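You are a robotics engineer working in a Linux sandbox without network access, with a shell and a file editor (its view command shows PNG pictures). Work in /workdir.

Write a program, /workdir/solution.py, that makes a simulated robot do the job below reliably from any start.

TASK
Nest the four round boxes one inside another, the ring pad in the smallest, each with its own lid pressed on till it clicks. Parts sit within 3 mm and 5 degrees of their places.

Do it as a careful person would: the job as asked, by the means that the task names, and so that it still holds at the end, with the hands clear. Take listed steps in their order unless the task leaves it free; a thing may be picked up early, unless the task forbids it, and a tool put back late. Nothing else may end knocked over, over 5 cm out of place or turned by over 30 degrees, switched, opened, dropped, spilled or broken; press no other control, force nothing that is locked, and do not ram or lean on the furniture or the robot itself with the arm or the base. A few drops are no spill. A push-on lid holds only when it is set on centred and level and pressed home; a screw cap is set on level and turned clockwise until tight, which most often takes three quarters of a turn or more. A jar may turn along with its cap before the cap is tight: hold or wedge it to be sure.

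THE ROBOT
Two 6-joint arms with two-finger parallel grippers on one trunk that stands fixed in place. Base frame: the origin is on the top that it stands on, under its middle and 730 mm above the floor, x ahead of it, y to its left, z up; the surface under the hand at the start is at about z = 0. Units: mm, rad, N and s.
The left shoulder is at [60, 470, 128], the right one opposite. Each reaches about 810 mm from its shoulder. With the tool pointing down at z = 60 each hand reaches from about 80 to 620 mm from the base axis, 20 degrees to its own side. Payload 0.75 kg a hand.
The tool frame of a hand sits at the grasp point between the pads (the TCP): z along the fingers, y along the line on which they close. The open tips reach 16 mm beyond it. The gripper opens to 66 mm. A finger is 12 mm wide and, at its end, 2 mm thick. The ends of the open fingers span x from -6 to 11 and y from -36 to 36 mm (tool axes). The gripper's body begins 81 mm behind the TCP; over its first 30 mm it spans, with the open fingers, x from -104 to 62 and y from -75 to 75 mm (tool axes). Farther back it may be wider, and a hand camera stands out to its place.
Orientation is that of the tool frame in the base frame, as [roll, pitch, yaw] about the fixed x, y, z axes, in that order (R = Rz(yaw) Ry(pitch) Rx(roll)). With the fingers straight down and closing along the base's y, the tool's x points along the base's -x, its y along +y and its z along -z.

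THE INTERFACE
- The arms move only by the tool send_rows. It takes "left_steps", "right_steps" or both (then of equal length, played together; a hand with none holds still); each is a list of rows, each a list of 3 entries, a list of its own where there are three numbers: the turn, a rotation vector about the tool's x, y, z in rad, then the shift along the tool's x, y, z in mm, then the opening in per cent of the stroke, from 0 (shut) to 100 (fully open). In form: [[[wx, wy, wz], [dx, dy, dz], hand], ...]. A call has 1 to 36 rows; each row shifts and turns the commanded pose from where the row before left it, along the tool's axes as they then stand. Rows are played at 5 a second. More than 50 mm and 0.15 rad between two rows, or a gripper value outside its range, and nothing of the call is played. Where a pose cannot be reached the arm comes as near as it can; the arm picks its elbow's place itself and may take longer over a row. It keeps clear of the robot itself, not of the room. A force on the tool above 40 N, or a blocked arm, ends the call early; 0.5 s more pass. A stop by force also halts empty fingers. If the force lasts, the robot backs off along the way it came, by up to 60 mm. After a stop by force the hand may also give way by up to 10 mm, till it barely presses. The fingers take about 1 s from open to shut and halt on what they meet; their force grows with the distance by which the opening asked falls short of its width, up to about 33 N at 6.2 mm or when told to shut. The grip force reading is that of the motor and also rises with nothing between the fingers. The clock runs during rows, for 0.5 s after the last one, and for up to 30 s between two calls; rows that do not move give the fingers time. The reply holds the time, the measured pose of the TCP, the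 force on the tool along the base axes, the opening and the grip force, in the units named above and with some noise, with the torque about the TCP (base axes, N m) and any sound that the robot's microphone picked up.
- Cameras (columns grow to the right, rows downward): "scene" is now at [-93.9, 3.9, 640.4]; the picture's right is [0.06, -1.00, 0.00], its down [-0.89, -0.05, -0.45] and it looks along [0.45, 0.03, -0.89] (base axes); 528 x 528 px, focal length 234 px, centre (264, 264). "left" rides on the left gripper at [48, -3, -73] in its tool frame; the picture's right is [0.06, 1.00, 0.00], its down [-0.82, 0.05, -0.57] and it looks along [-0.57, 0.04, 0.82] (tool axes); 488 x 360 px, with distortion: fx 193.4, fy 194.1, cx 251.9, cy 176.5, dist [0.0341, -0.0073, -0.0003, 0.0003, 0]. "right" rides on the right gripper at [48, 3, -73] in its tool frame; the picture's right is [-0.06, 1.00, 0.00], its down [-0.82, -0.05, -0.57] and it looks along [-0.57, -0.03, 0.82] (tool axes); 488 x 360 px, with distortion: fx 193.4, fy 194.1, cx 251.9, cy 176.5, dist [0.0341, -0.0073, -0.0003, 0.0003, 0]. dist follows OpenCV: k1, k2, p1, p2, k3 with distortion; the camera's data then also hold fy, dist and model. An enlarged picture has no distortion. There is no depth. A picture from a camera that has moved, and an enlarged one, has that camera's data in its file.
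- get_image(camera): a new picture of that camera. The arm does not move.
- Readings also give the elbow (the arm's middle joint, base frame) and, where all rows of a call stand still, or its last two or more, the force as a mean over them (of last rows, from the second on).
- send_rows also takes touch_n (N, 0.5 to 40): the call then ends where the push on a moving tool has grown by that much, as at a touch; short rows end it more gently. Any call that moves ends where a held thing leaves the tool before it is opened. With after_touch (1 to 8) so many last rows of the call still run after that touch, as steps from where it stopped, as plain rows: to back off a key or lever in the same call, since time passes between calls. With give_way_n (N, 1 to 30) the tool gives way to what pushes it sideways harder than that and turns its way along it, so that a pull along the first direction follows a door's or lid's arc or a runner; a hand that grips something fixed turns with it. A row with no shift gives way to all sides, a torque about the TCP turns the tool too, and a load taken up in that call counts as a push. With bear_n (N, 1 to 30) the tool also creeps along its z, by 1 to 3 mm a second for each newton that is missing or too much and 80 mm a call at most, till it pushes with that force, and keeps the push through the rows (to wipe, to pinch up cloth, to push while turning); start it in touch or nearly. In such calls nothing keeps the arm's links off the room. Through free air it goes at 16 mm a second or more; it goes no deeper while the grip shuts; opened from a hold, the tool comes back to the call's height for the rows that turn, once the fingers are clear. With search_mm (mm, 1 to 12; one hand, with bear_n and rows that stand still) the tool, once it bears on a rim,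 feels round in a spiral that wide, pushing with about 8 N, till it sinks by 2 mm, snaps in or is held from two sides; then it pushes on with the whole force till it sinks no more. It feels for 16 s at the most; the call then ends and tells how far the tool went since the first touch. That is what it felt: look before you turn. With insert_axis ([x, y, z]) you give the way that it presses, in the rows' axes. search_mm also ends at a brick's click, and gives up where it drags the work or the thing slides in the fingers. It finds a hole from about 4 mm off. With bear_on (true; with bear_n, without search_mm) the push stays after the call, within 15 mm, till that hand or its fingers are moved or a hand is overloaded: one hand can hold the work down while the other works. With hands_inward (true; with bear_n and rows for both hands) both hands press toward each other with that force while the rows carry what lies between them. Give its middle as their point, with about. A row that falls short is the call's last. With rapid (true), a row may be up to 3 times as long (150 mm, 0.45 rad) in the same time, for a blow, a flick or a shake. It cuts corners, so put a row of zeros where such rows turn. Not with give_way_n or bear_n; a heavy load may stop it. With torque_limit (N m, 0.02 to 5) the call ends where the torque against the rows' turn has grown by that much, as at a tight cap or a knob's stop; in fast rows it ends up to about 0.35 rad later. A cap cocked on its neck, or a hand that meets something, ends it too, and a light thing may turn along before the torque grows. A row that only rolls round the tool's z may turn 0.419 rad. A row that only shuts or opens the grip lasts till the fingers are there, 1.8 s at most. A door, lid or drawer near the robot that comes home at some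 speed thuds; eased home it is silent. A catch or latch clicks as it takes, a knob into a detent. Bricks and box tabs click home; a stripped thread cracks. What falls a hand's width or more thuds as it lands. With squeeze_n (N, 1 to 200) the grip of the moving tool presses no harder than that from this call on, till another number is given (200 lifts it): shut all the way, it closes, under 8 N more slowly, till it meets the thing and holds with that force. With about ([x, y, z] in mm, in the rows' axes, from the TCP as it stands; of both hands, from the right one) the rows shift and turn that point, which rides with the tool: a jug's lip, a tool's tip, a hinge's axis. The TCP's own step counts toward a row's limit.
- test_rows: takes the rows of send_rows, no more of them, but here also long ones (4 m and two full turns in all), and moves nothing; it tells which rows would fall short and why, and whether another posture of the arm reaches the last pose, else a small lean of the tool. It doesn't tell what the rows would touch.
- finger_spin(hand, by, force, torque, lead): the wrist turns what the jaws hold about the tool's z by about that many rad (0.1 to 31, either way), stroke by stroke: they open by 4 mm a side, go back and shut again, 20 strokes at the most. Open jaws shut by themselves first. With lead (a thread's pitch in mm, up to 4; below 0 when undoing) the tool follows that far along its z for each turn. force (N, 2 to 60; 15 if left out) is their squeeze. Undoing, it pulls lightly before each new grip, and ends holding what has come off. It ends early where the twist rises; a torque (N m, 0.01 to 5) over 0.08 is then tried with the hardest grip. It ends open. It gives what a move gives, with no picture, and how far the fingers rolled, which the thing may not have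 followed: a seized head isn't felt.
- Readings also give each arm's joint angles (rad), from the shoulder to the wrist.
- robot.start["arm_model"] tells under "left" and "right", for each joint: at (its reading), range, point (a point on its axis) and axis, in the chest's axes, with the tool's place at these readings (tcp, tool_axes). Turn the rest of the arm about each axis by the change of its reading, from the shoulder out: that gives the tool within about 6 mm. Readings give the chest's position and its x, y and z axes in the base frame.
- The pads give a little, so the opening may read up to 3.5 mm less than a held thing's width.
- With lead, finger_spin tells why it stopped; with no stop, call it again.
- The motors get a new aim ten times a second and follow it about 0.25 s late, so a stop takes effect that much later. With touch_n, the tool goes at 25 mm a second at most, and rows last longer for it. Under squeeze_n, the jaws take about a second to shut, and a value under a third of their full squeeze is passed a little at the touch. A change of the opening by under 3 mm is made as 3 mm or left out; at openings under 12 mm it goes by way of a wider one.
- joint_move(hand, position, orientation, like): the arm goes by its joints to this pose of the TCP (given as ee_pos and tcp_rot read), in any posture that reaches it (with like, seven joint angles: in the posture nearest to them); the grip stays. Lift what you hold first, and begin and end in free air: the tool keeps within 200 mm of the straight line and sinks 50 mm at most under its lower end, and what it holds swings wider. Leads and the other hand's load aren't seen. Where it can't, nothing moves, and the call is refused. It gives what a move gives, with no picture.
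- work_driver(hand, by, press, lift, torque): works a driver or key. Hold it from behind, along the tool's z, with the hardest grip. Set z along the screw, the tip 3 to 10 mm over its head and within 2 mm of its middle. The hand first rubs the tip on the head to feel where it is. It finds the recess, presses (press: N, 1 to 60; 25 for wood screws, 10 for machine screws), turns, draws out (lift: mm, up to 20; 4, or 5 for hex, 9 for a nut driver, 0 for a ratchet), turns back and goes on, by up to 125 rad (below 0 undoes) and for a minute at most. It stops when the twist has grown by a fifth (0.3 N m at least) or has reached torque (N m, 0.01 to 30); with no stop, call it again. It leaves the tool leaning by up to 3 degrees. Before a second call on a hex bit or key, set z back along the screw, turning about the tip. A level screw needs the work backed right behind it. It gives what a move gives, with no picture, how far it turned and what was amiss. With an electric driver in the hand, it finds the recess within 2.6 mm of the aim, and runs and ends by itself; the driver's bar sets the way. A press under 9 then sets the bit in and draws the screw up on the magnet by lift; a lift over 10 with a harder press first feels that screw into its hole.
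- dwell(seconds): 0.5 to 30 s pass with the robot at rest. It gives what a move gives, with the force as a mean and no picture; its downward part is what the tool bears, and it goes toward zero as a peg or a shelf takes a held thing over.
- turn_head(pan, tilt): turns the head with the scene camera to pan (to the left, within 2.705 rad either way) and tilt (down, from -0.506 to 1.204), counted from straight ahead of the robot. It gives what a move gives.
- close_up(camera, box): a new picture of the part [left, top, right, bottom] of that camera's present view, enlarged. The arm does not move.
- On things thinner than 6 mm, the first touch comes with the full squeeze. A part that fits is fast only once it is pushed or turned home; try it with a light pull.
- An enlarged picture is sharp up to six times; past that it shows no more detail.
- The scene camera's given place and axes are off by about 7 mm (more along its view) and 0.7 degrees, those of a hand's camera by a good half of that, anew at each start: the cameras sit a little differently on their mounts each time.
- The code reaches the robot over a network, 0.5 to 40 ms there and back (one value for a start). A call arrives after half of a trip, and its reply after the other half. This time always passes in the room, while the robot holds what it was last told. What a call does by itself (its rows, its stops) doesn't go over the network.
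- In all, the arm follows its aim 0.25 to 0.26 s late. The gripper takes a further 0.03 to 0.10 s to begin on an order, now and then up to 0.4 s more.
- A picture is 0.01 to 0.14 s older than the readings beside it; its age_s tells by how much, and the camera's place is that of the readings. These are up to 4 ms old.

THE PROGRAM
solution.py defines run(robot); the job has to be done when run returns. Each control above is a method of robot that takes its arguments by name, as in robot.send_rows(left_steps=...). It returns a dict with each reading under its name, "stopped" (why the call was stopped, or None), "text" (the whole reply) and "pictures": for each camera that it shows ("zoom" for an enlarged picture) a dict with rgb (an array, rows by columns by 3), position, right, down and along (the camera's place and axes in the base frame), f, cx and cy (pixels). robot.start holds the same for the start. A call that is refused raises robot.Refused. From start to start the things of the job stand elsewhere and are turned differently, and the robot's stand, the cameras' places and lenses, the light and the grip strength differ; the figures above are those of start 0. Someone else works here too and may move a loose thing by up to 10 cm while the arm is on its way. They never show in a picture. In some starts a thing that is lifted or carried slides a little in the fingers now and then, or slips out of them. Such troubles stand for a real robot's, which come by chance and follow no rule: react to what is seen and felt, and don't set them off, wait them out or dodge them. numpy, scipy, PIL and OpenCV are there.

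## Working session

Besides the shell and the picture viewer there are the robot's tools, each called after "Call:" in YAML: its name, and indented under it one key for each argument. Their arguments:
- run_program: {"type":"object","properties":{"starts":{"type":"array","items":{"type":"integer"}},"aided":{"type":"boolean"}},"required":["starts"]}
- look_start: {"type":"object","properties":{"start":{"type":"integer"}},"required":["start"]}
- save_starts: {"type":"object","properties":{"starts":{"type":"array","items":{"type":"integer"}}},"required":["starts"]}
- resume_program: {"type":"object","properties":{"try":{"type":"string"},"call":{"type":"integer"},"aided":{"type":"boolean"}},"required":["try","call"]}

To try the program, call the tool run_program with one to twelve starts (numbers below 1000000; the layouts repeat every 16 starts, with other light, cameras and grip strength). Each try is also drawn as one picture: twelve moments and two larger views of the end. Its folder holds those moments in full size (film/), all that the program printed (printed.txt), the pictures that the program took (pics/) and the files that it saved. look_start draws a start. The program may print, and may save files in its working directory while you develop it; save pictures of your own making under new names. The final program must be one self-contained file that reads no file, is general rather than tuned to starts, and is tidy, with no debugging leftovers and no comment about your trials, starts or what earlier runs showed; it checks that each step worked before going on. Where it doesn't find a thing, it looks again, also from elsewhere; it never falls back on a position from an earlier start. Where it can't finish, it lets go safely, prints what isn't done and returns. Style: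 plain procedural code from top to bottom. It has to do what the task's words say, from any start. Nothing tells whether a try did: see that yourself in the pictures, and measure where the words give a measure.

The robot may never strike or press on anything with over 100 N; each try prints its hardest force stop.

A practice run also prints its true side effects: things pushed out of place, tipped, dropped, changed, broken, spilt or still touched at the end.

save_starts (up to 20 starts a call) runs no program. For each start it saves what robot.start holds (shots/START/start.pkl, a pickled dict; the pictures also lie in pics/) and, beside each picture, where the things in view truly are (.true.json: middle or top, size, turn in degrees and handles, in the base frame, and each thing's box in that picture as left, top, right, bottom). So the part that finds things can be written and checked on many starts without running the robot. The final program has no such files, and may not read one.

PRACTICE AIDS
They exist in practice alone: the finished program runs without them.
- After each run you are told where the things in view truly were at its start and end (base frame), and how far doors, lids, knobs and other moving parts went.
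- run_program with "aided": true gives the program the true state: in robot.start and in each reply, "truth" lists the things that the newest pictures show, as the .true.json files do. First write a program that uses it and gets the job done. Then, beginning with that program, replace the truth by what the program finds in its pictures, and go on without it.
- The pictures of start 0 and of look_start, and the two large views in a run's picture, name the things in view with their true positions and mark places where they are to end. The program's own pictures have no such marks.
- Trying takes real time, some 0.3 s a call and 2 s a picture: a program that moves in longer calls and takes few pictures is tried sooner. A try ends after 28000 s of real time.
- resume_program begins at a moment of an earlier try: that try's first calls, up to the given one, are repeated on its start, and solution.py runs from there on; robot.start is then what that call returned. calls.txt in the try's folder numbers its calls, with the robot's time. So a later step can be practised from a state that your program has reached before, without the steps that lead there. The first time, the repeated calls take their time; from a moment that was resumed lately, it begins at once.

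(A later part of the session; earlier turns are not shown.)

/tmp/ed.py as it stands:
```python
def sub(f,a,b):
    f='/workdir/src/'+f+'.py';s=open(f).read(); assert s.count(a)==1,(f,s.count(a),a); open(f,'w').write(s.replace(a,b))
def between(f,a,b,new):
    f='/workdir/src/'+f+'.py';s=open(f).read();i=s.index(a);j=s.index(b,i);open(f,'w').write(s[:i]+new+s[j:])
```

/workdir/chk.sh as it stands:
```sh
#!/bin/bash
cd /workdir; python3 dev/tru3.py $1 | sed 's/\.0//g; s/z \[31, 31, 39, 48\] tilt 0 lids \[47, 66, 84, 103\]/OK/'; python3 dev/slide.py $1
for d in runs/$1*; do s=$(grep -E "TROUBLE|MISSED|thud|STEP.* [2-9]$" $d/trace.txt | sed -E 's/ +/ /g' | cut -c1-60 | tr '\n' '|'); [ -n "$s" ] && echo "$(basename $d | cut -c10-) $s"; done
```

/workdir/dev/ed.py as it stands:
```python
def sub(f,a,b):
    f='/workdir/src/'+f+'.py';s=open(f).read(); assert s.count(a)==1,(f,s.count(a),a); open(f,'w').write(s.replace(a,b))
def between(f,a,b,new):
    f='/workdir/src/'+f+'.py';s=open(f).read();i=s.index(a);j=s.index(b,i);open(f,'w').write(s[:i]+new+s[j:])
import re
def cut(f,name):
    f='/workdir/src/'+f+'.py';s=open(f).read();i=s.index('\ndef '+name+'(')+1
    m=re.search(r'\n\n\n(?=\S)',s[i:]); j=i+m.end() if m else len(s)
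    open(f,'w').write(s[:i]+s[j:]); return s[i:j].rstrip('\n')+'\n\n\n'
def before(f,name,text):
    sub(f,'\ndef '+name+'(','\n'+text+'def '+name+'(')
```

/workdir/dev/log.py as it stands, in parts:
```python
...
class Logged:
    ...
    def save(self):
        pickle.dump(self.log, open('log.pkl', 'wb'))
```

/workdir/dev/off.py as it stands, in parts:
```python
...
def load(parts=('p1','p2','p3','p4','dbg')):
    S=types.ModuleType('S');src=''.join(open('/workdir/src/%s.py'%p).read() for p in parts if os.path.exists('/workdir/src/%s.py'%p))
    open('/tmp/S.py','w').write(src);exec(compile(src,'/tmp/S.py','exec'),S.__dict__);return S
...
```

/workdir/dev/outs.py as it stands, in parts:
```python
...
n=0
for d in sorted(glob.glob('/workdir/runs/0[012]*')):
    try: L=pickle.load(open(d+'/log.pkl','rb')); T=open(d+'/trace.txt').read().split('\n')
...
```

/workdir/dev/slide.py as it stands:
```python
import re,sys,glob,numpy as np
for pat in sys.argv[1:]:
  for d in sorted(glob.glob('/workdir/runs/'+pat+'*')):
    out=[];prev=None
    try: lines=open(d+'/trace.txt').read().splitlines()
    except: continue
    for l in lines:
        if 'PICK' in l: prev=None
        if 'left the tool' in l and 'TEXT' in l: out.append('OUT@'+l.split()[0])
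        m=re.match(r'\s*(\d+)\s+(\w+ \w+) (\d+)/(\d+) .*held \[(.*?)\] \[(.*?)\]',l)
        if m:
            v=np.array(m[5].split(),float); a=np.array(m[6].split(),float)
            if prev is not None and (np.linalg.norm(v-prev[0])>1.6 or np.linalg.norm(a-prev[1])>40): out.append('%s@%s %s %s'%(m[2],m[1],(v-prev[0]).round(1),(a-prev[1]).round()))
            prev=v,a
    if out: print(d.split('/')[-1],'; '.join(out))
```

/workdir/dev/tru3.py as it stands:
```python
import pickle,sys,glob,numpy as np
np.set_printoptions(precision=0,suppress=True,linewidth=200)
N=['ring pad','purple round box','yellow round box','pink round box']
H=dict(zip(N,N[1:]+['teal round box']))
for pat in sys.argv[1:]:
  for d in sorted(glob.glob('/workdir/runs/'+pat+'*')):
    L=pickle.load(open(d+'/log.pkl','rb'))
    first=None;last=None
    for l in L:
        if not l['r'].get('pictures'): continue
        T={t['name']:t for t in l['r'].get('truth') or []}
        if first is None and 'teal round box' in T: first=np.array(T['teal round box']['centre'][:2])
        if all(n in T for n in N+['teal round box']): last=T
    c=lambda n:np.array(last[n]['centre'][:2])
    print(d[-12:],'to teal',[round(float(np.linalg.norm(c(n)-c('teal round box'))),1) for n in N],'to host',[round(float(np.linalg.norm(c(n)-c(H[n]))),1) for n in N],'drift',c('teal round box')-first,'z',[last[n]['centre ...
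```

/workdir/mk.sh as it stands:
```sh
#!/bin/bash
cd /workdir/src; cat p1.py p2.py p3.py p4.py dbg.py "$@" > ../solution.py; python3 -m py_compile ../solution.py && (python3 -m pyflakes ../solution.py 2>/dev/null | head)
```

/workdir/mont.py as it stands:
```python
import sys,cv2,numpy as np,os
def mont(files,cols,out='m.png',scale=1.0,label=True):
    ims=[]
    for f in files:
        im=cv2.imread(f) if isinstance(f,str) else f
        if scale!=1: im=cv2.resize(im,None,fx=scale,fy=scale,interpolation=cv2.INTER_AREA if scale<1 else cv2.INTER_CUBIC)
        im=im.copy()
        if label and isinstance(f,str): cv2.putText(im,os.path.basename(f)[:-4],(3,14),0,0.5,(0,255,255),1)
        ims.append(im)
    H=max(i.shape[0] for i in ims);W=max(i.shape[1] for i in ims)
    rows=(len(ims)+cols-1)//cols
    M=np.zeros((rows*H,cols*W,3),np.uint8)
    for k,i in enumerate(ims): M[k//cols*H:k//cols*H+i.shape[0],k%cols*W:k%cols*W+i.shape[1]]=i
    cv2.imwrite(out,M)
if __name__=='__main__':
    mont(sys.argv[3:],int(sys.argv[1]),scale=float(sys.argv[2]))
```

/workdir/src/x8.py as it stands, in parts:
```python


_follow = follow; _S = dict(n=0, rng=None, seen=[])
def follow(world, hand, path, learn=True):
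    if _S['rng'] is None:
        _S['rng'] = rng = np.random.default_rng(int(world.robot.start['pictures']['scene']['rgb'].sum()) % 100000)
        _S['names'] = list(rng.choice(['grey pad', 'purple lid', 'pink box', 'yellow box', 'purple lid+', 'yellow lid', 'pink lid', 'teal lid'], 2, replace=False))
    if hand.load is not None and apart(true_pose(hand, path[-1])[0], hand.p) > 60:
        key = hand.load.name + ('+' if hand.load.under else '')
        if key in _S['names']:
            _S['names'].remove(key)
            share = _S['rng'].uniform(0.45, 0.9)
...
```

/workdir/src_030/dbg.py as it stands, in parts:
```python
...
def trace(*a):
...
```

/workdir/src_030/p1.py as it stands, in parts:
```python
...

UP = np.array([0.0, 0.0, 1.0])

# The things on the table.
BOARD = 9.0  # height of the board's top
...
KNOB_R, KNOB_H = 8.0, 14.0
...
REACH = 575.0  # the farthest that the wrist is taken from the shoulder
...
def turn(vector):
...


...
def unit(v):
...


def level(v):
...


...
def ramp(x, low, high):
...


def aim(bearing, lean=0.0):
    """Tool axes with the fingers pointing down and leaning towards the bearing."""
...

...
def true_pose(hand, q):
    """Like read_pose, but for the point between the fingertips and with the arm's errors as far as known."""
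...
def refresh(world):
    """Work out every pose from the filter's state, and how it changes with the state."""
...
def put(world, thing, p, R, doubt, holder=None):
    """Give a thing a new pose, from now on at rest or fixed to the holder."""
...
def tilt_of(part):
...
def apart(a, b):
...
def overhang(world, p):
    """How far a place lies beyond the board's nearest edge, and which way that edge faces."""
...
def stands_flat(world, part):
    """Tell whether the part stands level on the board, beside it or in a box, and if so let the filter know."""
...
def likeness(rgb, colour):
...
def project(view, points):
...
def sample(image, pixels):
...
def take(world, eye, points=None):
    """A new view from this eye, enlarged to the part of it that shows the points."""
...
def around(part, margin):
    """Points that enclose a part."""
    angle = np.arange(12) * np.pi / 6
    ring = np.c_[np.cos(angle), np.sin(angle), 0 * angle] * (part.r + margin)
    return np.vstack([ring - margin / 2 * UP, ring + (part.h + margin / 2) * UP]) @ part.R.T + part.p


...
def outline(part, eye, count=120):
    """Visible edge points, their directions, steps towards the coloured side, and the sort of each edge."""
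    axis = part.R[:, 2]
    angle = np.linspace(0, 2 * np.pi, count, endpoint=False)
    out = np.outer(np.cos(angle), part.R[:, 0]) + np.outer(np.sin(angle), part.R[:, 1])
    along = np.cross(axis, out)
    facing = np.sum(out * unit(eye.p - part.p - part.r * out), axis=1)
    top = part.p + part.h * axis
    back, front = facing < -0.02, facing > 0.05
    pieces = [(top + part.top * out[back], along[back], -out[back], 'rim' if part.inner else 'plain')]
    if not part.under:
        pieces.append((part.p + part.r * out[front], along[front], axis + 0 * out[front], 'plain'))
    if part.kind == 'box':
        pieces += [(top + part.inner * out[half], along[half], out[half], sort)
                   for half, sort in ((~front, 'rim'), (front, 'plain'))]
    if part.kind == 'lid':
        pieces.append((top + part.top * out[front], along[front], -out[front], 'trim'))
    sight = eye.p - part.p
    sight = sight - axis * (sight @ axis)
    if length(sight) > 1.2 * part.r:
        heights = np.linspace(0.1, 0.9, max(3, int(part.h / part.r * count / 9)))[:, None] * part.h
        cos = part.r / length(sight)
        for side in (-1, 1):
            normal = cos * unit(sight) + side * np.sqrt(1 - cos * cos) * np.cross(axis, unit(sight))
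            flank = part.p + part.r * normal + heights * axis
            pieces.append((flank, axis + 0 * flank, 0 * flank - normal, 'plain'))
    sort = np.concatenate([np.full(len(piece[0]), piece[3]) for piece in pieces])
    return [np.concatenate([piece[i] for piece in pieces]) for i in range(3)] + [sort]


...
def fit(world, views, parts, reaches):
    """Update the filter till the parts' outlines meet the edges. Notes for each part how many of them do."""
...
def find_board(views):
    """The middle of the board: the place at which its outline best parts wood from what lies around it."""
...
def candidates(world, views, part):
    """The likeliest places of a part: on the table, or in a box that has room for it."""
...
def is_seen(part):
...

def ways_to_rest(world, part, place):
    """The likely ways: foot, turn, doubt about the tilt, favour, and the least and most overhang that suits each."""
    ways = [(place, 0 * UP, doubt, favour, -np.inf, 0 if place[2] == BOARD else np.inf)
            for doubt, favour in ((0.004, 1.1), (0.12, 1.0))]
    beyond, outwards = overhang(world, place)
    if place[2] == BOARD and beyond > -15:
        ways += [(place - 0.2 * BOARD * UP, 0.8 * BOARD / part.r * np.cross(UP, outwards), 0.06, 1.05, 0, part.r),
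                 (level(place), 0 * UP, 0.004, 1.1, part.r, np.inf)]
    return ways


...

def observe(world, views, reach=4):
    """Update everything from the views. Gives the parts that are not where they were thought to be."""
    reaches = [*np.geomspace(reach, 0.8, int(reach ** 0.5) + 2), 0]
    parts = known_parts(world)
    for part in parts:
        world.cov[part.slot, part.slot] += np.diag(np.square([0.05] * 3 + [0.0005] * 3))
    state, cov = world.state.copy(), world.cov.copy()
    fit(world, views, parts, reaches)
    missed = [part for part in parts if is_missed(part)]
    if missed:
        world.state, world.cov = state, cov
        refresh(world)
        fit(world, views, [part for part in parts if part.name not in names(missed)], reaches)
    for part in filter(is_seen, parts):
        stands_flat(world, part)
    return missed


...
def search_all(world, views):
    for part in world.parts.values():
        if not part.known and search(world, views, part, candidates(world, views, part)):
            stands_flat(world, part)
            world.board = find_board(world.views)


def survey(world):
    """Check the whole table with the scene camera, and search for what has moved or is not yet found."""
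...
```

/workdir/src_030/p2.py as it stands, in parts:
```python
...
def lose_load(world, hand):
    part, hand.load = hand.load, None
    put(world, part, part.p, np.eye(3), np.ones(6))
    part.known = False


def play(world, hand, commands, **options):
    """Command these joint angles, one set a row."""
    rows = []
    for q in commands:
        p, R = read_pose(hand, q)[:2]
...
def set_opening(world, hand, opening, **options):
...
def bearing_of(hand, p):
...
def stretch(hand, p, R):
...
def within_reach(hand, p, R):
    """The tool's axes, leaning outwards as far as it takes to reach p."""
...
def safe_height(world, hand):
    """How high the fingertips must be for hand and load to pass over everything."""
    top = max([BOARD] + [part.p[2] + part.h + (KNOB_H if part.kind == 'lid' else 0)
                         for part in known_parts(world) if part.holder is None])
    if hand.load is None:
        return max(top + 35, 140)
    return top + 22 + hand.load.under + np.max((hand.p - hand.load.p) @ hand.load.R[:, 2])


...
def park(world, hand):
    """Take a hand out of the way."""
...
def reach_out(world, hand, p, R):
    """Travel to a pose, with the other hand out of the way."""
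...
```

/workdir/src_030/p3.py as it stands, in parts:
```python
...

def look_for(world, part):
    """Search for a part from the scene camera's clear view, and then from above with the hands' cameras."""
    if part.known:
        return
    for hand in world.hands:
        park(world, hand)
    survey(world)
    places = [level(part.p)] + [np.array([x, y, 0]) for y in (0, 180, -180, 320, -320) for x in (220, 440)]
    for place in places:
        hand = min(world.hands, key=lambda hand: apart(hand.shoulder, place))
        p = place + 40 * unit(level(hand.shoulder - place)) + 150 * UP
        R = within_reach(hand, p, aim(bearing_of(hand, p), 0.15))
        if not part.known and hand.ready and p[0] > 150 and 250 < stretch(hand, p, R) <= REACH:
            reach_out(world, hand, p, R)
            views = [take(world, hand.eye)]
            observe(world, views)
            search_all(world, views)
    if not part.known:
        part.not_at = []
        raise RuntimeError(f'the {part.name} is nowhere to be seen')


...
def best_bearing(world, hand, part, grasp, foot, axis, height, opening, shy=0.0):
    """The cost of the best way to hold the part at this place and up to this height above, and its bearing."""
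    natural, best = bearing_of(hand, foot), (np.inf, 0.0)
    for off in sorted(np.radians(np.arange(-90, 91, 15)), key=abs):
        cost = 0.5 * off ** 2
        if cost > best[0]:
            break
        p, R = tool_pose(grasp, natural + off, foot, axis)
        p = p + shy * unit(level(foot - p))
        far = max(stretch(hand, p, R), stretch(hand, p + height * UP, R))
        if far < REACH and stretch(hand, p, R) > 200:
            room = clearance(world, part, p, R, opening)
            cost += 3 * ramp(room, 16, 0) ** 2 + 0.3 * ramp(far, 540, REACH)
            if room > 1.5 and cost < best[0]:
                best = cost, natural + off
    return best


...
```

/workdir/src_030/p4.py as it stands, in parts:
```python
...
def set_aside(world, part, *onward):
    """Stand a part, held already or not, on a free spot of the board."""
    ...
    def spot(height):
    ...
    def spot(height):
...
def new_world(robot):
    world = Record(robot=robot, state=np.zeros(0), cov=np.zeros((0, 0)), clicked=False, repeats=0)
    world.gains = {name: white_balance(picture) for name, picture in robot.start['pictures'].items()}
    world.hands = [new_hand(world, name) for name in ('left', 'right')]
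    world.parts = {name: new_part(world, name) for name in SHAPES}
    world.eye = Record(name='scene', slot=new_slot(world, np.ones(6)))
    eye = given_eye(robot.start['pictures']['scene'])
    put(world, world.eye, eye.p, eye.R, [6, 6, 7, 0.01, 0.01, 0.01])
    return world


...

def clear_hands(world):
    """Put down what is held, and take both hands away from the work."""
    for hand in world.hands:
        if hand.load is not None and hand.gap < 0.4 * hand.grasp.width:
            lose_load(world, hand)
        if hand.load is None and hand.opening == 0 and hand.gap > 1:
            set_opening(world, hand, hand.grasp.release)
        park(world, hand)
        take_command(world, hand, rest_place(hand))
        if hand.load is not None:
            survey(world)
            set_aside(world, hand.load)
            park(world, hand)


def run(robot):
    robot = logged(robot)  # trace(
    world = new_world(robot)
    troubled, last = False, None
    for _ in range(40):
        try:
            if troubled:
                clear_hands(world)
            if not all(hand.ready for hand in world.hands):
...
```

```bash
cd /workdir && ./chk.sh 032; grep -h "tips" runs/032*/trace.txt | cut -c1-100; grep -hE "left the tool|slid" runs/032*/trace.txt | cut -c1-200
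```

```text
032_start110 to teal [1.4, 1, 1, 1] to host [1, 1.4, 1.4, 1] drift [1. 0.] OK
032_start117 to teal [1, 0, 0, 0] to host [1, 0, 0, 0] drift [0. 0.] OK
032_start147 to teal [2, 0, 1, 1] to host [2, 1, 1.4, 1] drift [0. 0.] OK
032_start149 to teal [1.4, 1.4, 1, 1.4] to host [0, 1, 1, 1.4] drift [0. 1.] OK
2_start40002 to teal [1.4, 1.4, 1, 0] to host [0, 1, 1, 0] drift [1. 0.] OK
2_start40006 to teal [1.4, 0, 0, 0] to host [1.4, 0, 0, 0] drift [0. 1.] OK
032_start40002 purple lid@108 [-1.3  0.   6.3] [7. 0.]; pink box@151 [-5.4  0.1  2.6] [79.  5.]; pink lid@458 [0.4 0.2 3.3] [0. 3.]
147  346 STEP the purple box in the middle of the yellow one 2|
    3 tips left 0.006 -0.013 [ 1.62 -0.18  0.65]
    7 tips right 0.006 0.014 [-0.73  0.39  1.51]
    3 tips left 0.005 -0.015 [-2.14 -0.08  2.18]
    7 tips right 0.007 0.008 [-0.38 -3.43 -7.67]
    3 tips left 0.105 -0.158 [  3.57   4.69 -13.24]
    6 tips left 0.066 -0.017 [-1.14  7.24  4.96]
   10 tips right 0.007 0.023 [-0.64 -3.27  1.96]
    3 tips left 0.006 -0.014 [-1.21 -0.83  7.43]
    7 tips right 0.008 0.006 [-2.59 -1.92  4.53]
    4 tips left 0.009 -0.009 [4.03 0.18 1.61]
    7 tips right 0.033 0.002 [ 0.58 -0.67 -5.05]
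    3 tips left 0.007 -0.008 [ 3.71  0.73 -5.62]
    7 tips right 0.040 0.008 [-5.6   1.28  2.53]
```

```bash
cd /workdir && sed -i "s#runs/0\[012\]\*#runs/0*#" dev/outs.py && python3 dev/outs.py; ls runs/030_start40002 runs/030_start40002/film; cat runs/030_start40002/printed.txt | head; grep -n "left the tool" runs/030_start4000*/calls.txt | cut -c1-250
```

```text
013_start5 43.5 grip@ 41 pink box row 8 of 10 [ 126. -253.  120.] before [ 171. -279.   45.] -> (array([ 161., -275.,   45.]), 0)
014_start5 95.0 grip@ 93 pink box row 8 of 10 [ 222. -309.  108.] before [ 171. -281.   45.] -> (array([ 179., -285.,   55.]), 6)
020_start105 389.5 grip@ 387 pink lid row 10 of 10 [ 446. -269.   81.] before [ 448. -273.   26.] -> (array([ 445., -272.,   26.]), 0)
021_start113 629.0 grip@ 626 teal lid row 9 of 10 [228. 299.  80.] before [223. 299.  28.] -> (array([223., 298.,  28.]), 0)
022_start2004 460.4 grip@ 455 teal lid row 11 of 31 [241. 248. 162.] before [232. 241.  55.] -> (array([236., 242.,  28.]), 0)
025_start119 205.3 grip@ 203 grey pad row 4 of 10 [172. -20.  51.] before [173.  -9.  16.] -> (array([172.,  -9.,  16.]), 20)
025_start119 251.3 grip@ 249 grey pad row 5 of 10 [166. -16.  54.] before [173.  -9.  16.] -> (array([172.,  -9.,  16.]), 20)
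025_start119 277.8 grip@ 276 grey pad row 4 of 10 [169. -19.  48.] before [172. -10.  16.] -> (array([171., -10.,  15.]), 19)
025_start121 270.8 grip@ 265 purple lid row 12 of 33 [530.   2. 159.] before [532.  -5.  38.] -> (array([538., -11.,  14.]), 0)
025_start121 301.3 grip@ 293 purple lid row 23 of 36 [329. -23. 162.] before [537. -12.  43.] -> (array([365., -22.,  26.]), 0)
027_start129 605.2 grip@ 603 teal lid row 7 of 10 [229. 297.  77.] before [223. 299.  28.] -> (array([223., 298.,  28.]), 0)
027_start133 301.4 grip@ 299 pink box row 9 of 10 [ 125. -250.  112.] before [ 170. -280.   45.] -> (array([ 164., -276.,   45.]), 0)
027_start133 584.9 grip@ 580 pink lid row 9 of 29 [ 393. -257.  153.] before [ 392. -255.   55.] -> (array([ 392., -259.,   26.]), 0)
028_start137 485.6 grip@ 478 teal lid row 20 of 34 [339. 209. 212.] before [270. 322.  51.] -> (array([322., 236.,  28.]), 0)
029_start158 143.3 grip@ 141 pink box row 9 of 10 [  79. -261.  100.] before [ 128. -273.   44.] -> (array([ 118., -272.,   43.]), 7)
138
runs/030_start40002:
calls.txt
film
film.png
pics
printed.txt
solution.py

runs/030_start40002/film:
00_0s.png
01_32s.png
02_63s.png
03_92s.png
04_128s.png
05_188s.png
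06_239s.png
07_301s.png
08_378s.png
09_487s.png
10_634s.png
11_785s.png
Setback: the left arm was stopped: stopped in row 27 (left hand): the held thing left the tool; the commanded pose is now the measured one
Setback: no hand can take the yellow lid to its place
Setback: no hand can take the yellow lid to its place
Setback: no hand can take the yellow lid to its place
Setback: no hand can take the yellow lid to its place
Setback: no hand can take the yellow lid to its place
Setback: no hand can take the yellow lid to its place
Not done: the lid on the yellow box
Not done: the yellow box in the middle of the pink one
Not done: the lid on the pink box
```

```bash
cd /workdir && cat dev/off.py dev/ends.py dev/again.py | head -120
```

```text
"""offline helpers: load the program and feed it logged pictures"""
import sys,types,glob,os,pickle,json,cv2,numpy as np
sys.path.insert(0,'/workdir');sys.path.insert(0,'/workdir/dev')
from mont import mont
from util import loadlog,pic,tname
def load(parts=('p1','p2','p3','p4','dbg')):
    S=types.ModuleType('S');src=''.join(open('/workdir/src/%s.py'%p).read() for p in parts if os.path.exists('/workdir/src/%s.py'%p))
    open('/tmp/S.py','w').write(src);exec(compile(src,'/tmp/S.py','exec'),S.__dict__);return S
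def start_of(d,L):
    st=dict(L[0]['r']);st['pictures']={c:pic(d,0,c) for c in ('scene','left','right')};return st
def overlay(S,world,view,found=(),step=None,k=1.5):
    im=np.clip(view.rgb,0,255);im=im*(1-.35*view.hidden[...,None])+view.hidden[...,None]*[40,0,0]
    im=cv2.resize(im.astype(np.uint8)[:,:,::-1],None,fx=k,fy=k,interpolation=cv2.INTER_CUBIC)
    for p in S.known_parts(world):
        for x in S.project(view,S.outline(p,view.eye)[0]):
            if abs(x).max()<3000: cv2.circle(im,tuple(np.round((x+.5)*k-.5).astype(int)),0,(255,255,255),-1)
    for e in found:
        if e.view is view:
            for x,n,o,r in zip(e.pixels,e.normal,e.offset,e.offset-e.motion@step):
                cv2.circle(im,tuple(np.round((x+n*o+.5)*k-.5).astype(int)),1,(0,255,0) if abs(r)<.9 else (0,0,255),-1)
    return im
import sys,glob,pickle,numpy as np
from PIL import Image
ims=[]
for r in sys.argv[1:]:
    d='/workdir/runs/'+r
    L=pickle.load(open(d+'/log.pkl','rb'))
    print(r,[l[:90] for l in open(d+'/trace.txt') if 'INJECT' in l])
    T={}
    for l in L:
        for t in l['r'].get('truth') or []: T[t['name']]=t
    print('   ',[(k,t['centre'],t['tilt']) for k,t in T.items() if t['tilt']>2])
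    im=Image.open(sorted(glob.glob(d+'/film/*.png'))[-1]).convert('RGB'); print('   ',im.size)
    ims.append(im.resize((500,int(500*im.size[1]/im.size[0]))))
h=ims[0].size[1]
M=Image.new('RGB',(2000,h*((len(ims)+3)//4)))
for i,im in enumerate(ims): M.paste(im,(500*(i%4),h*(i//4)))
M.save('/tmp/m.png')
"""again.py RUN checkpoint name.. : search anew, with the current source, in the survey before a checkpoint"""
from off import *
S=load();d=glob.glob('/workdir/runs/'+sys.argv[1]+'*')[0];L=loadlog(d)
w,st=pickle.load(open(d+'/cp_'+sys.argv[2]+'.pkl','rb'))
k=int([l for l in open(d+'/trace.txt') if 'CHECKPOINT '+sys.argv[2] in l][0].split()[-1])
w.views=[]
for i in (k-1,k):
    v=S.new_view(pic(d,i),w.eye,w.gains['scene']);v.hidden=S.robot_mask(w,v);w.views.append(v)
w.board=S.find_board(w.views)
for n in sys.argv[3:]: w.parts[n].known=False
S.search_all(w,w.views)
print('\n'.join(l for l in S.TRACE if 'cand' in l or 'way' in l and int(l.split('/')[0].split()[-1])>60))
for n in sys.argv[3:]: p=w.parts[n];print(n,p.known,p.p,S.tilt_of(p),p.met,p.expected)
ims=[]
for v in w.views:
    like=S.likeness(v.rgb,w.parts[sys.argv[3]].colour)
    ims.append(np.vstack([overlay(S,w,v,k=1.2),cv2.resize((np.dstack([like]*3)*255).astype(np.uint8),None,fx=1.2,fy=1.2)]))
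cv2.imwrite('/tmp/m.png',np.hstack(ims))
```

```bash
cd /workdir && python3 - <<'E'
from PIL import Image
import glob
fs=['runs/030_start40002/film/11_785s.png']+[sorted(glob.glob('runs/029_start%d/film/*.png'%s))[-1] for s in (149,157,152,148,156,147,158)]
ims=[Image.open(f).convert('RGB') for f in fs]
print([i.size for i in ims])
w=500;h=int(500*ims[0].size[1]/ims[0].size[0])
M=Image.new('RGB',(4*w,2*h))
for i,im in enumerate(ims): M.paste(im.resize((w,h)),(w*(i%4),h*(i//4)))
M.save('/tmp/m.png')
E
ls runs/030_start40002/pics | wc -l; grep -n "stopped" runs/030_start40002/calls.txt | head; head -5 runs/030_start40002/calls.txt
```

```text
[(640, 400), (640, 400), (640, 400), (640, 400), (640, 400), (640, 400), (640, 400), (640, 400)]
346
1 1.8 s joint_move
2 3.3 s send_rows
3 3.3 s close_up
4 5.0 s joint_move
5 6.5 s send_rows
```

View /tmp/m.png

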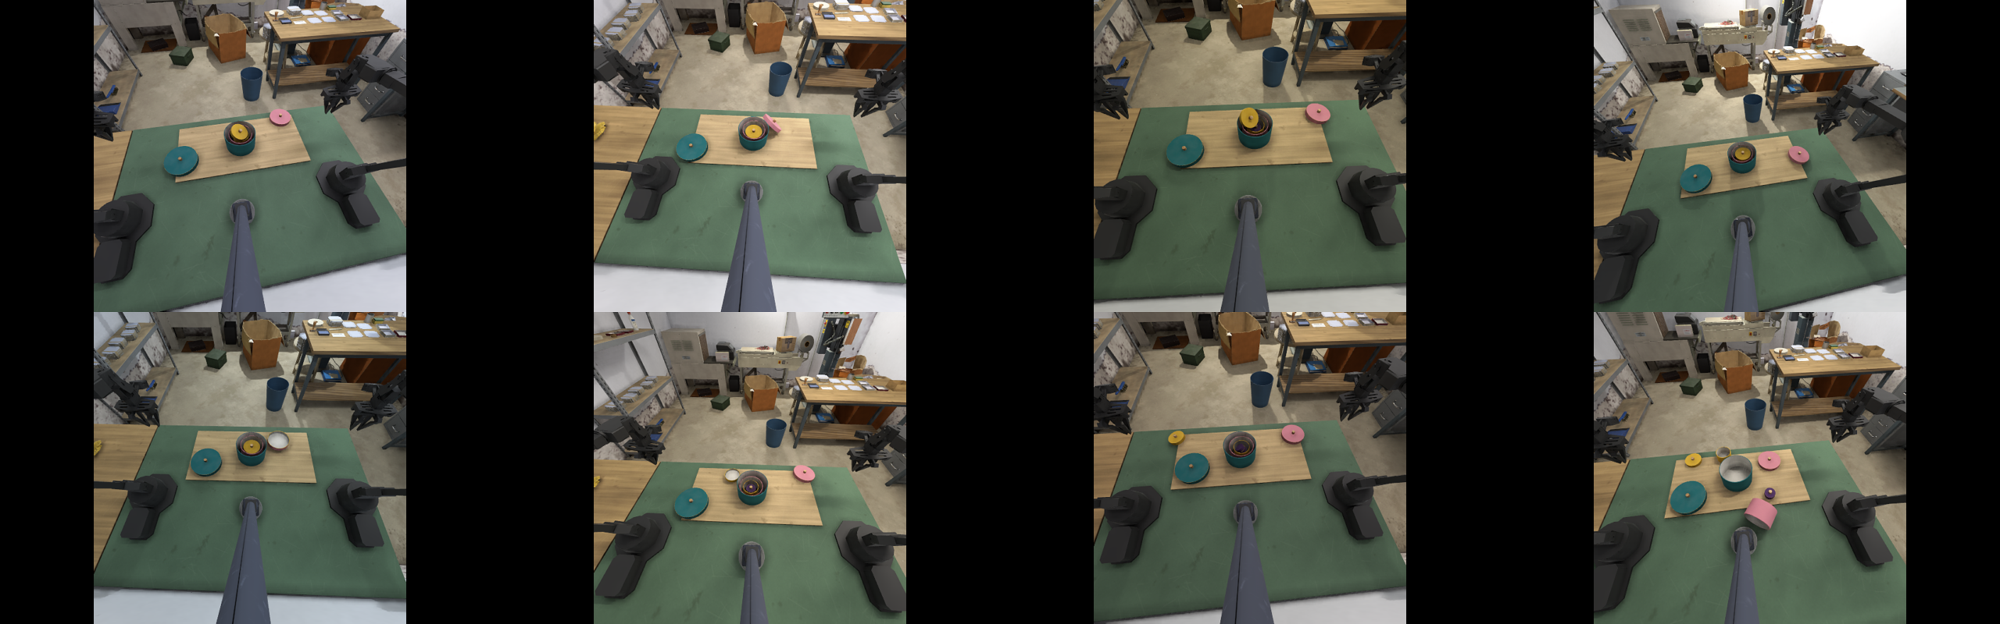

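```bash
cd /workdir && rm -rf src_032 && cp -r src src_032 && cd dev && python3 - <<'E'
from ed import *
# search over groups of ways
between('p1','def ways_to_rest(','def observe(','''def new_way(foot, tilt, doubt, favour=1.0, height_doubt=2.5, overhangs=(-np.inf, np.inf)):
    """A guess at how a part rests, with the doubt about its tilt and the least and most overhang that suits it."""
    return Record(foot=foot, R=turn(tilt), doubt=[40, 40, height_doubt, doubt, doubt, 0.001], favour=favour,
                  overhangs=overhangs)


def ways_to_rest(world, part, place):
    """How a part may rest near a place: about level, leaning over the board's edge, or beside the board."""
    most = 0 if place[2] == BOARD else np.inf
    ways = [new_way(place, 0 * UP, doubt, favour, overhangs=(-np.inf, most))
            for doubt, favour in ((0.004, 1.1), (0.12, 1.0))]
    beyond, outwards = overhang(world, place)
    if place[2] == BOARD and beyond > -15:
        tilt = 0.8 * BOARD / part.r * np.cross(UP, outwards)
        ways += [new_way(place - 0.2 * BOARD * UP, tilt, 0.06, 1.05, overhangs=(0, part.r)),
                 new_way(level(place), 0 * UP, 0.004, 1.1, overhangs=(part.r, np.inf))]
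    return ways


def ways_to_land(views, lid):
    """How a fallen lid may lie: at any tilt, with its top where all the views show its colour."""
    spots = level(lid.p) + np.mgrid[-150:151:8.0, -150:151:8.0, 16:140:8.0].reshape(3, -1).T
    share = np.min([sample(likeness(view.rgb, lid.colour), project(view, spots[:, None] + 0.55 * lid.r * RING)).mean(1)
                    for view in views], axis=0)
    top = spots[share >= 0.9 * share.max()].mean(0)
    trace('    cand fallen', lid.name, top, share.max(), np.sum(share >= 0.9 * share.max()))
    return [new_way(top - (lid.h + lid.under) * turn(tilt)[:, 2], tilt, 0.3, height_doubt=20)
            for tilt in (0 * UP, *(0.45 * RING[::2]), *(0.9 * RING))]


def search(world, views, part, guesses):
    """Find a part anew, and tell whether that worked. Each guess is a list of ways, the likeliest guess first."""
    saved, best = (world.state.copy(), world.cov.copy(), part.holder, part.base, part.known), None
    for ways in guesses:
        for way in ways:
            world.state, world.cov, part.known = saved[0].copy(), saved[1].copy(), True
            put(world, part, way.foot + part.under * way.R[:, 2], way.R, way.doubt)
            fit(world, views, [part], (20, 15, 10, 7, 4, 2, 1, 0))
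            beyond, (least, most) = overhang(world, part.p)[0], way.overhangs
            score = way.favour * part.met * (1 - 0.3 * ramp(max(least - beyond, beyond - most), 2, 8))
            trace('    way', part.name, part.p, (part.R[:2, 2] * 1000).round(), '%d/%d' % (part.met, part.expected), 'beyond', beyond, 'score', score)
            if is_seen(part) and (best is None or score > best[0]):
                best = score, part.met, part.expected, world.state, world.cov, part.base
        if best is not None and best[1] > 0.7 * best[2] > 30:
            break
    if best is None:
        world.state, world.cov, part.holder, part.base, part.known = saved
    else:
        _, part.met, part.expected, world.state, world.cov, part.base = best
    refresh(world)
    return best is not None


''')
sub('p1','''        if not part.known and search(world, views, part, candidates(world, views, part)):
            stands_flat(world, part)
            world.board = find_board(world.views)
''','''        places = [] if part.known else candidates(world, views, part)
        if places and search(world, views, part, [ways_to_rest(world, part, place) for place in places]):
            stands_flat(world, part)
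            world.board = find_board(world.views)
''')
sub('p1','''UP = np.array([0.0, 0.0, 1.0])
''','''UP = np.array([0.0, 0.0, 1.0])
RING = np.array([(np.cos(angle), np.sin(angle), 0) for angle in np.arange(12) * np.pi / 6])
''')
sub('p1','''    angle = np.arange(12) * np.pi / 6
    ring = np.c_[np.cos(angle), np.sin(angle), 0 * angle] * (part.r + margin)
''','''    ring = RING * (part.r + margin)
''')
sub('p3','''    angle = np.arange(12) * np.pi / 6
    rings = spots[:, None] + min(part.r, 30) * np.c_[np.cos(angle), np.sin(angle), 0 * angle]
''','''    rings = spots[:, None] + min(part.r, 30) * RING
''')
sub('p3','''    axis = part.R[:, 2]
    search(world, [take(world, hand.eye, around(part, 15))], part, [level(part.p) + BOARD * UP])
''','''    axis, ways = part.R[:, 2], ways_to_rest(world, part, level(part.p) + BOARD * UP)
    search(world, [take(world, hand.eye, around(part, 15))], part, [ways])
''')
between('p3','def look_for(','    if not part.known:\n        part.not_at','''def look_down(world, place):
    """The view of a place from above with the nearer hand's camera, in a list that is empty if it is out of reach."""
    hand = min(world.hands, key=lambda hand: apart(hand.shoulder, place))
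    p = level(place) + 40 * unit(level(hand.shoulder - place)) + 180 * UP
    R = within_reach(hand, p, aim(bearing_of(hand, p), 0.15))
    if not (hand.ready and p[0] > 150 and 250 < stretch(hand, p, R) <= REACH):
        return []
    reach_out(world, hand, p, R)
    views = [take(world, hand.eye)]
    observe(world, views)
    return views


def look_for(world, part):
    """Search for a part from the scene camera's clear view, and then from above with the hands' cameras."""
    if part.known:
        return
    for hand in world.hands:
        park(world, hand)
    survey(world)
    for place in [part.p] + [np.array([x, y, 0]) for y in (0, 180, -180, 320, -320) for x in (220, 440)]:
        views = [] if part.known else look_down(world, place)
        if views:
            search_all(world, views)
''')
sub('p3','''        if far < REACH and stretch(hand, p, R) > 200:
''','''        if far < REACH and stretch(hand, p, R) > 200 and R[:, 2] @ unit(level(hand.shoulder - p)) < 0.4:
''')
sub('p2','''    part.known = False


def play''','''    part.known = False
    teal = world.parts.get('teal box')
    if part.kind == 'lid' and teal is not None and apart(part.p, teal.p) < teal.r + part.r + 30:
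        world.fallen = part


def play''')
sub('p2','''    top = max([BOARD] + [part.p[2] + part.h + (KNOB_H if part.kind == 'lid' else 0)
''','''    top = max([BOARD] + [around(part, 0)[:, 2].max() + (KNOB_H if part.kind == 'lid' else 0)
''')
sub('p2','''    return top + 22 + hand.load.under + np.max((hand.p - hand.load.p) @ hand.load.R[:, 2])
''','''    load = hand.load
    return top + 22 + load.under + (hand.p - load.p) @ load.R[:, 2] + load.r * np.sin(tilt_of(load))
''')
sub('p4','''def run(robot):''','''def clear_fallen_lid(world, lid):
    """A lid that slipped out near the boxes may lie askew on or against them. If so, stand it on a free spot."""
    views = [take(world, world.eye, level(lid.p) + 170 * RING + 60 * UP)] + look_down(world, lid.p)
    if len(views) == 2 and search(world, views, lid, [ways_to_land(views, lid)]) and not stands_flat(world, lid):
        trace('FALLEN', lid.name, lid.p, tilt_of(lid), '%d/%d' % (lid.met, lid.expected))
        set_aside(world, lid)
    world.fallen = None
    for hand in world.hands:
        park(world, hand)


def run(robot):''')
sub('p4','''                clear_hands(world)
            if not all''','''                clear_hands(world)
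            if world.fallen is not None:
                clear_fallen_lid(world, world.fallen)
            if not all''')
sub('p4','clicked=False, repeats=0)','clicked=False, fallen=None, repeats=0)')
E
cd /workdir && ./mk.sh x8.py; for s in 149 157 152; do grep -E "INJECT|STEP|TROUBLE|move" runs/029_start$s/trace.txt | grep -A14 "INJECT drop .* lid " | cut -c1-110 | head -22; echo; done
```

```text
  363 TROUBLE-INJECT drop pink lid 0.689 [365.16 -91.27 134.53]
  364 TROUBLE injected drop
  370    move r [ 328.7 -451.5  183.7] short [1.2 0.3 0.3] [-2.3  5.8 -6.3  4.2  3.1 -6.6] F [5.8 0.6 1.7] st 
  370 STEP the lid on the pink box 1
  378    move r [ 432.4 -151.7   66.3] short [-1.   0.6 -2.3] [ 0.7  4.6  3.6  5.  -1.4 -0.7] F [-4.9 -1.4  0.
  378 TROUBLE the pink lid is not where it should be
  386    move r [ 330.7 -453.   184.6] short [-0.8  1.8 -0.6] [ 8.2 -2.   3.9 -2.  -2.   6.4] F [ 6.4 -1.   2.
  387 STEP the lid on the pink box 2
  395    move r [ 432.1 -152.3   65.5] short [-0.8  1.1 -1.5] [ 1.6  3.1  2.7  5.  -2.   0. ] F [6.7 2.7 0.6] 
  395 TROUBLE the pink lid is not where it should be
  403    move r [ 329.6 -451.   183.8] short [ 0.3 -0.2  0.2] [-0.6 -0.  -0.6 -0.2 -0.5 -2.6] F [ 0.9  1.5 -1.
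  403 STEP the lid on the pink box 3
  411    move r [ 431.1 -152.    64.3] short [ 0.   0.6 -0.3] [-0.   3.8 -2.6  3.8  2.7 -2.8] F [ 0.9 -0.5 -0.
  411 TROUBLE the pink lid is not where it should be
  419    move r [ 330.2 -450.5  183. ] short [-0.3 -0.7  1. ] [ 0.5 -1.  -2.4 -4.   4.4  1.9] F [4.1 0.6 0.6] 

  119 TROUBLE-INJECT drop purple lid 0.597 [321.94 -17.95 128.24]
  120 TROUBLE injected drop
  126    move r [ 330.4 -451.4  183.5] short [-0.4  0.1  0.5] [ 4.  -2.2  0.2 -4.5  1.2  6.1] F [10.   1.2  6.
  127 STEP the lid on the purple box 1
  135    move r [321.3 -16.8  88.9] short [ 0.3 -0.8  0.2] [-1.3  1.  -2.5  0.2  5.4 -1.4] F [6.1 9.6 3.8] st 
  138    move r [320.4 -19.4  57. ] short [ 1.8  1.  -0.8] [-1.6  7.2 -9.9 -0.8  2.1  2.3] F [ -7.7 -11.8  -3.
  140    move r [322.2 -19.6  26.7] short [-0.3  1.1  2.5] [ 1.4 -2.4 -4.5  0.2  3.5 -1. ] F [5.  7.3 0.4] st 
  142    move r [322.  -18.5  29.7] short [-0.1  0.  -0.6] [ 1.2  1.6 -1.1 -2.8  0.7  2.8] F [ 4.3  7.5 -1.3] 
  146    move r [321.6 -19.5  60.3] short [ 0.4  1.  -0.4] [ -0.2   6.6 -10.2   1.2   6.5   0.6] F [-2.8 -4.7 
  153    move r [214.1 -15.6  86.6] short [ 1.  -1.1 -0.8] [-1.9 -1.   4.4 -1.8 -2.3 -0.4] F [2.  5.9 3.1] st 
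  156    move r [215.6 -16.   66. ] short [-0.3 -1.  -0.3] [ 0.4 -3.1  6.  -1.3 -3.2 -0. ] F [3.2 9.8 2.9] st 
  158    move r [215.6 -17.2  54.5] short [-0.4 -0.1  0.4] [ 0.9 -1.2  0.3 -0.6  1.1  3.1] F [0.7 2.  0.7] st 
  160    move r [215.7 -17.1  43.9] short [-0.5 -0.2 -0.3] [-0.6  1.  -0.6  3.8  2.1 -1.9] F [ 0.8 -1.6 -1.8] 
  162    move r [215.1 -17.   42.5] short [ 0.  -0.3 -2.1] [ 0.2  4.7 -0.6 -1.2  0.3  2.6] F [-2.8 -7.2 -1.4] 
  170    move r [215.6 -17.3  41.6] short [-0.2  0.1 -0.1] [-0.4  0.2  0.1  2.4 -0.3 -1.7] F [-2.  -5.3 -2.6] 
--
  389 TROUBLE-INJECT drop yellow lid 0.777 [383.38 -18.38 128.93]
  391 TROUBLE injected drop
  396    move l [330.  451.8 184.2] short [-0.  -0.7 -0.2] [ 2.3  0.6  0.3  0.6 -0.3  5.7] F [ 7.3 -0.4  0. ] 
  398 STEP the lid on the yellow box 1
  405    move l [462.3 -23.   90.7] short [-1.7  0.1  0.8] [ 1.2 -4.3  5.5  2.   1.1  1.5] F [ 14.  -14.1   3.
  405 TROUBLE the yellow lid is not where it should be

  379 TROUBLE-INJECT drop yellow lid 0.822 [360.31 -46.16 126.24]
  381 TROUBLE injected drop
  386    move l [329.  451.9 183. ] short [ 1.1 -0.7  1. ] [ 2.   2.4 -5.4  0.5  1.4  0.6] F [ 2.4 -0.8 -4. ] 
  388 STEP the lid on the yellow box 1
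  394    move r [340.3 -77.8 152. ] short [-2.6 -0.9 -2. ] [ 3.2 -2.8 10.3  0.3 -1.4 -1.5] F [-3.  -6.2 -3.4] 
  399    move r [ 330.8 -451.4  183.3] short [-0.9  0.3  0.8] [ 1.2 -7.2  3.7  0.1 -2.2  1.6] F [ 2.6 -1.3 -2.
  404    move l [208.6  37.7 151. ] short [-1.4  0.2 -1. ] [ 3.4  0.7  2.1 -1.2  0.4  4.1] F [-4.5 13.7 -7.1] 
  407    move l [415.4  30.9 154. ] short [-0.5  0.2 -4.1] [  0.3  -2.1  17.1   0.5 -12.6   1.2] F [-17.1  21.
  412    move l [200.7 212.4 148.7] short [-0.2  2.7  1.4] [ -3.3 -12.    6.5  -0.5   1.9  -1.3] F [  5.1 -11.
  416    move l [407.3 206.4 150.4] short [ 0.9 -2.2 -0.4] [ 3.5  5.1 -5.5 -1.9 -2.1  6.3] F [-5.1  5.9 -3.8] 
  420    move l [328.6 450.8 185.1] short [ 1.4  0.5 -1.1] [-1.5  6.3 -1.8 -1.  -2.8 -3.2] F [ 7.  -1.5  4.1] 
  424    move r [ 200.7 -215.5  150.2] short [-0.   0.4 -0.2] [-1.1 -1.   1.9  2.7 -4.4 -0.8] F [5.5 8.6 5.3] 
  428    move r [ 408.5 -204.7  151.3] short [-0.3  0.4 -1.2] [ 1.1  1.2  2.5 -0.3 -2.9  4.6] F [-1.3 -2.9 -0.
  432    move r [ 328.5 -452.   185. ] short [ 1.6  0.8 -1. ] [ 5.   7.8 -3.7 -3.1 -1.5  2.7] F [ 1.5  1.3 -2.
  436    move l [191.3 346.4 149.1] short [-0.5  1.   0.9] [-6.5 -6.9  0.7  3.8  3.5 -2.8] F [ 7.3 -6.3  0.7] 
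```

```bash
cd /workdir && cat > src/x9.py <<'E'


_follow = follow; _S = dict(rng=None)
def follow(world, hand, path, learn=True):
    if _S['rng'] is None:
        _S['rng'] = rng = np.random.default_rng(int(world.robot.start['pictures']['scene']['rgb'].sum()) % 100000)
        _S['names'] = ['yellow lid', 'pink lid', 'teal lid'] + ['purple lid+'] * (rng.random() < 0.25)
    teal = world.parts.get('teal box')
    if hand.load is not None and teal is not None and apart(true_pose(hand, path[-1])[0], hand.p) > 60 and apart(true_pose(hand, path[-1])[0], teal.p) < 20:
        key = hand.load.name + ('+' if hand.load.under else '')
        if key in _S['names']:
            _S['names'].remove(key)
            far = 5 + _S['rng'].uniform(0, 1) * (teal.r + 0.5 * hand.load.r)
            n = min([i for i, q in enumerate(path) if apart(true_pose(hand, q)[0], teal.p) < far] + [len(path) - 1])
            _follow(world, hand, path[:max(n, 1)], False)
            trace('TROUBLE-INJECT drop', key, apart(hand.load.p, teal.p), hand.load.p)
            set_opening(world, hand, hand.grasp.release); lose_load(world, hand)
            raise RuntimeError('injected drop')
    _follow(world, hand, path, learn)
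E
./mk.sh x9.py
```

```text
(no output)
```

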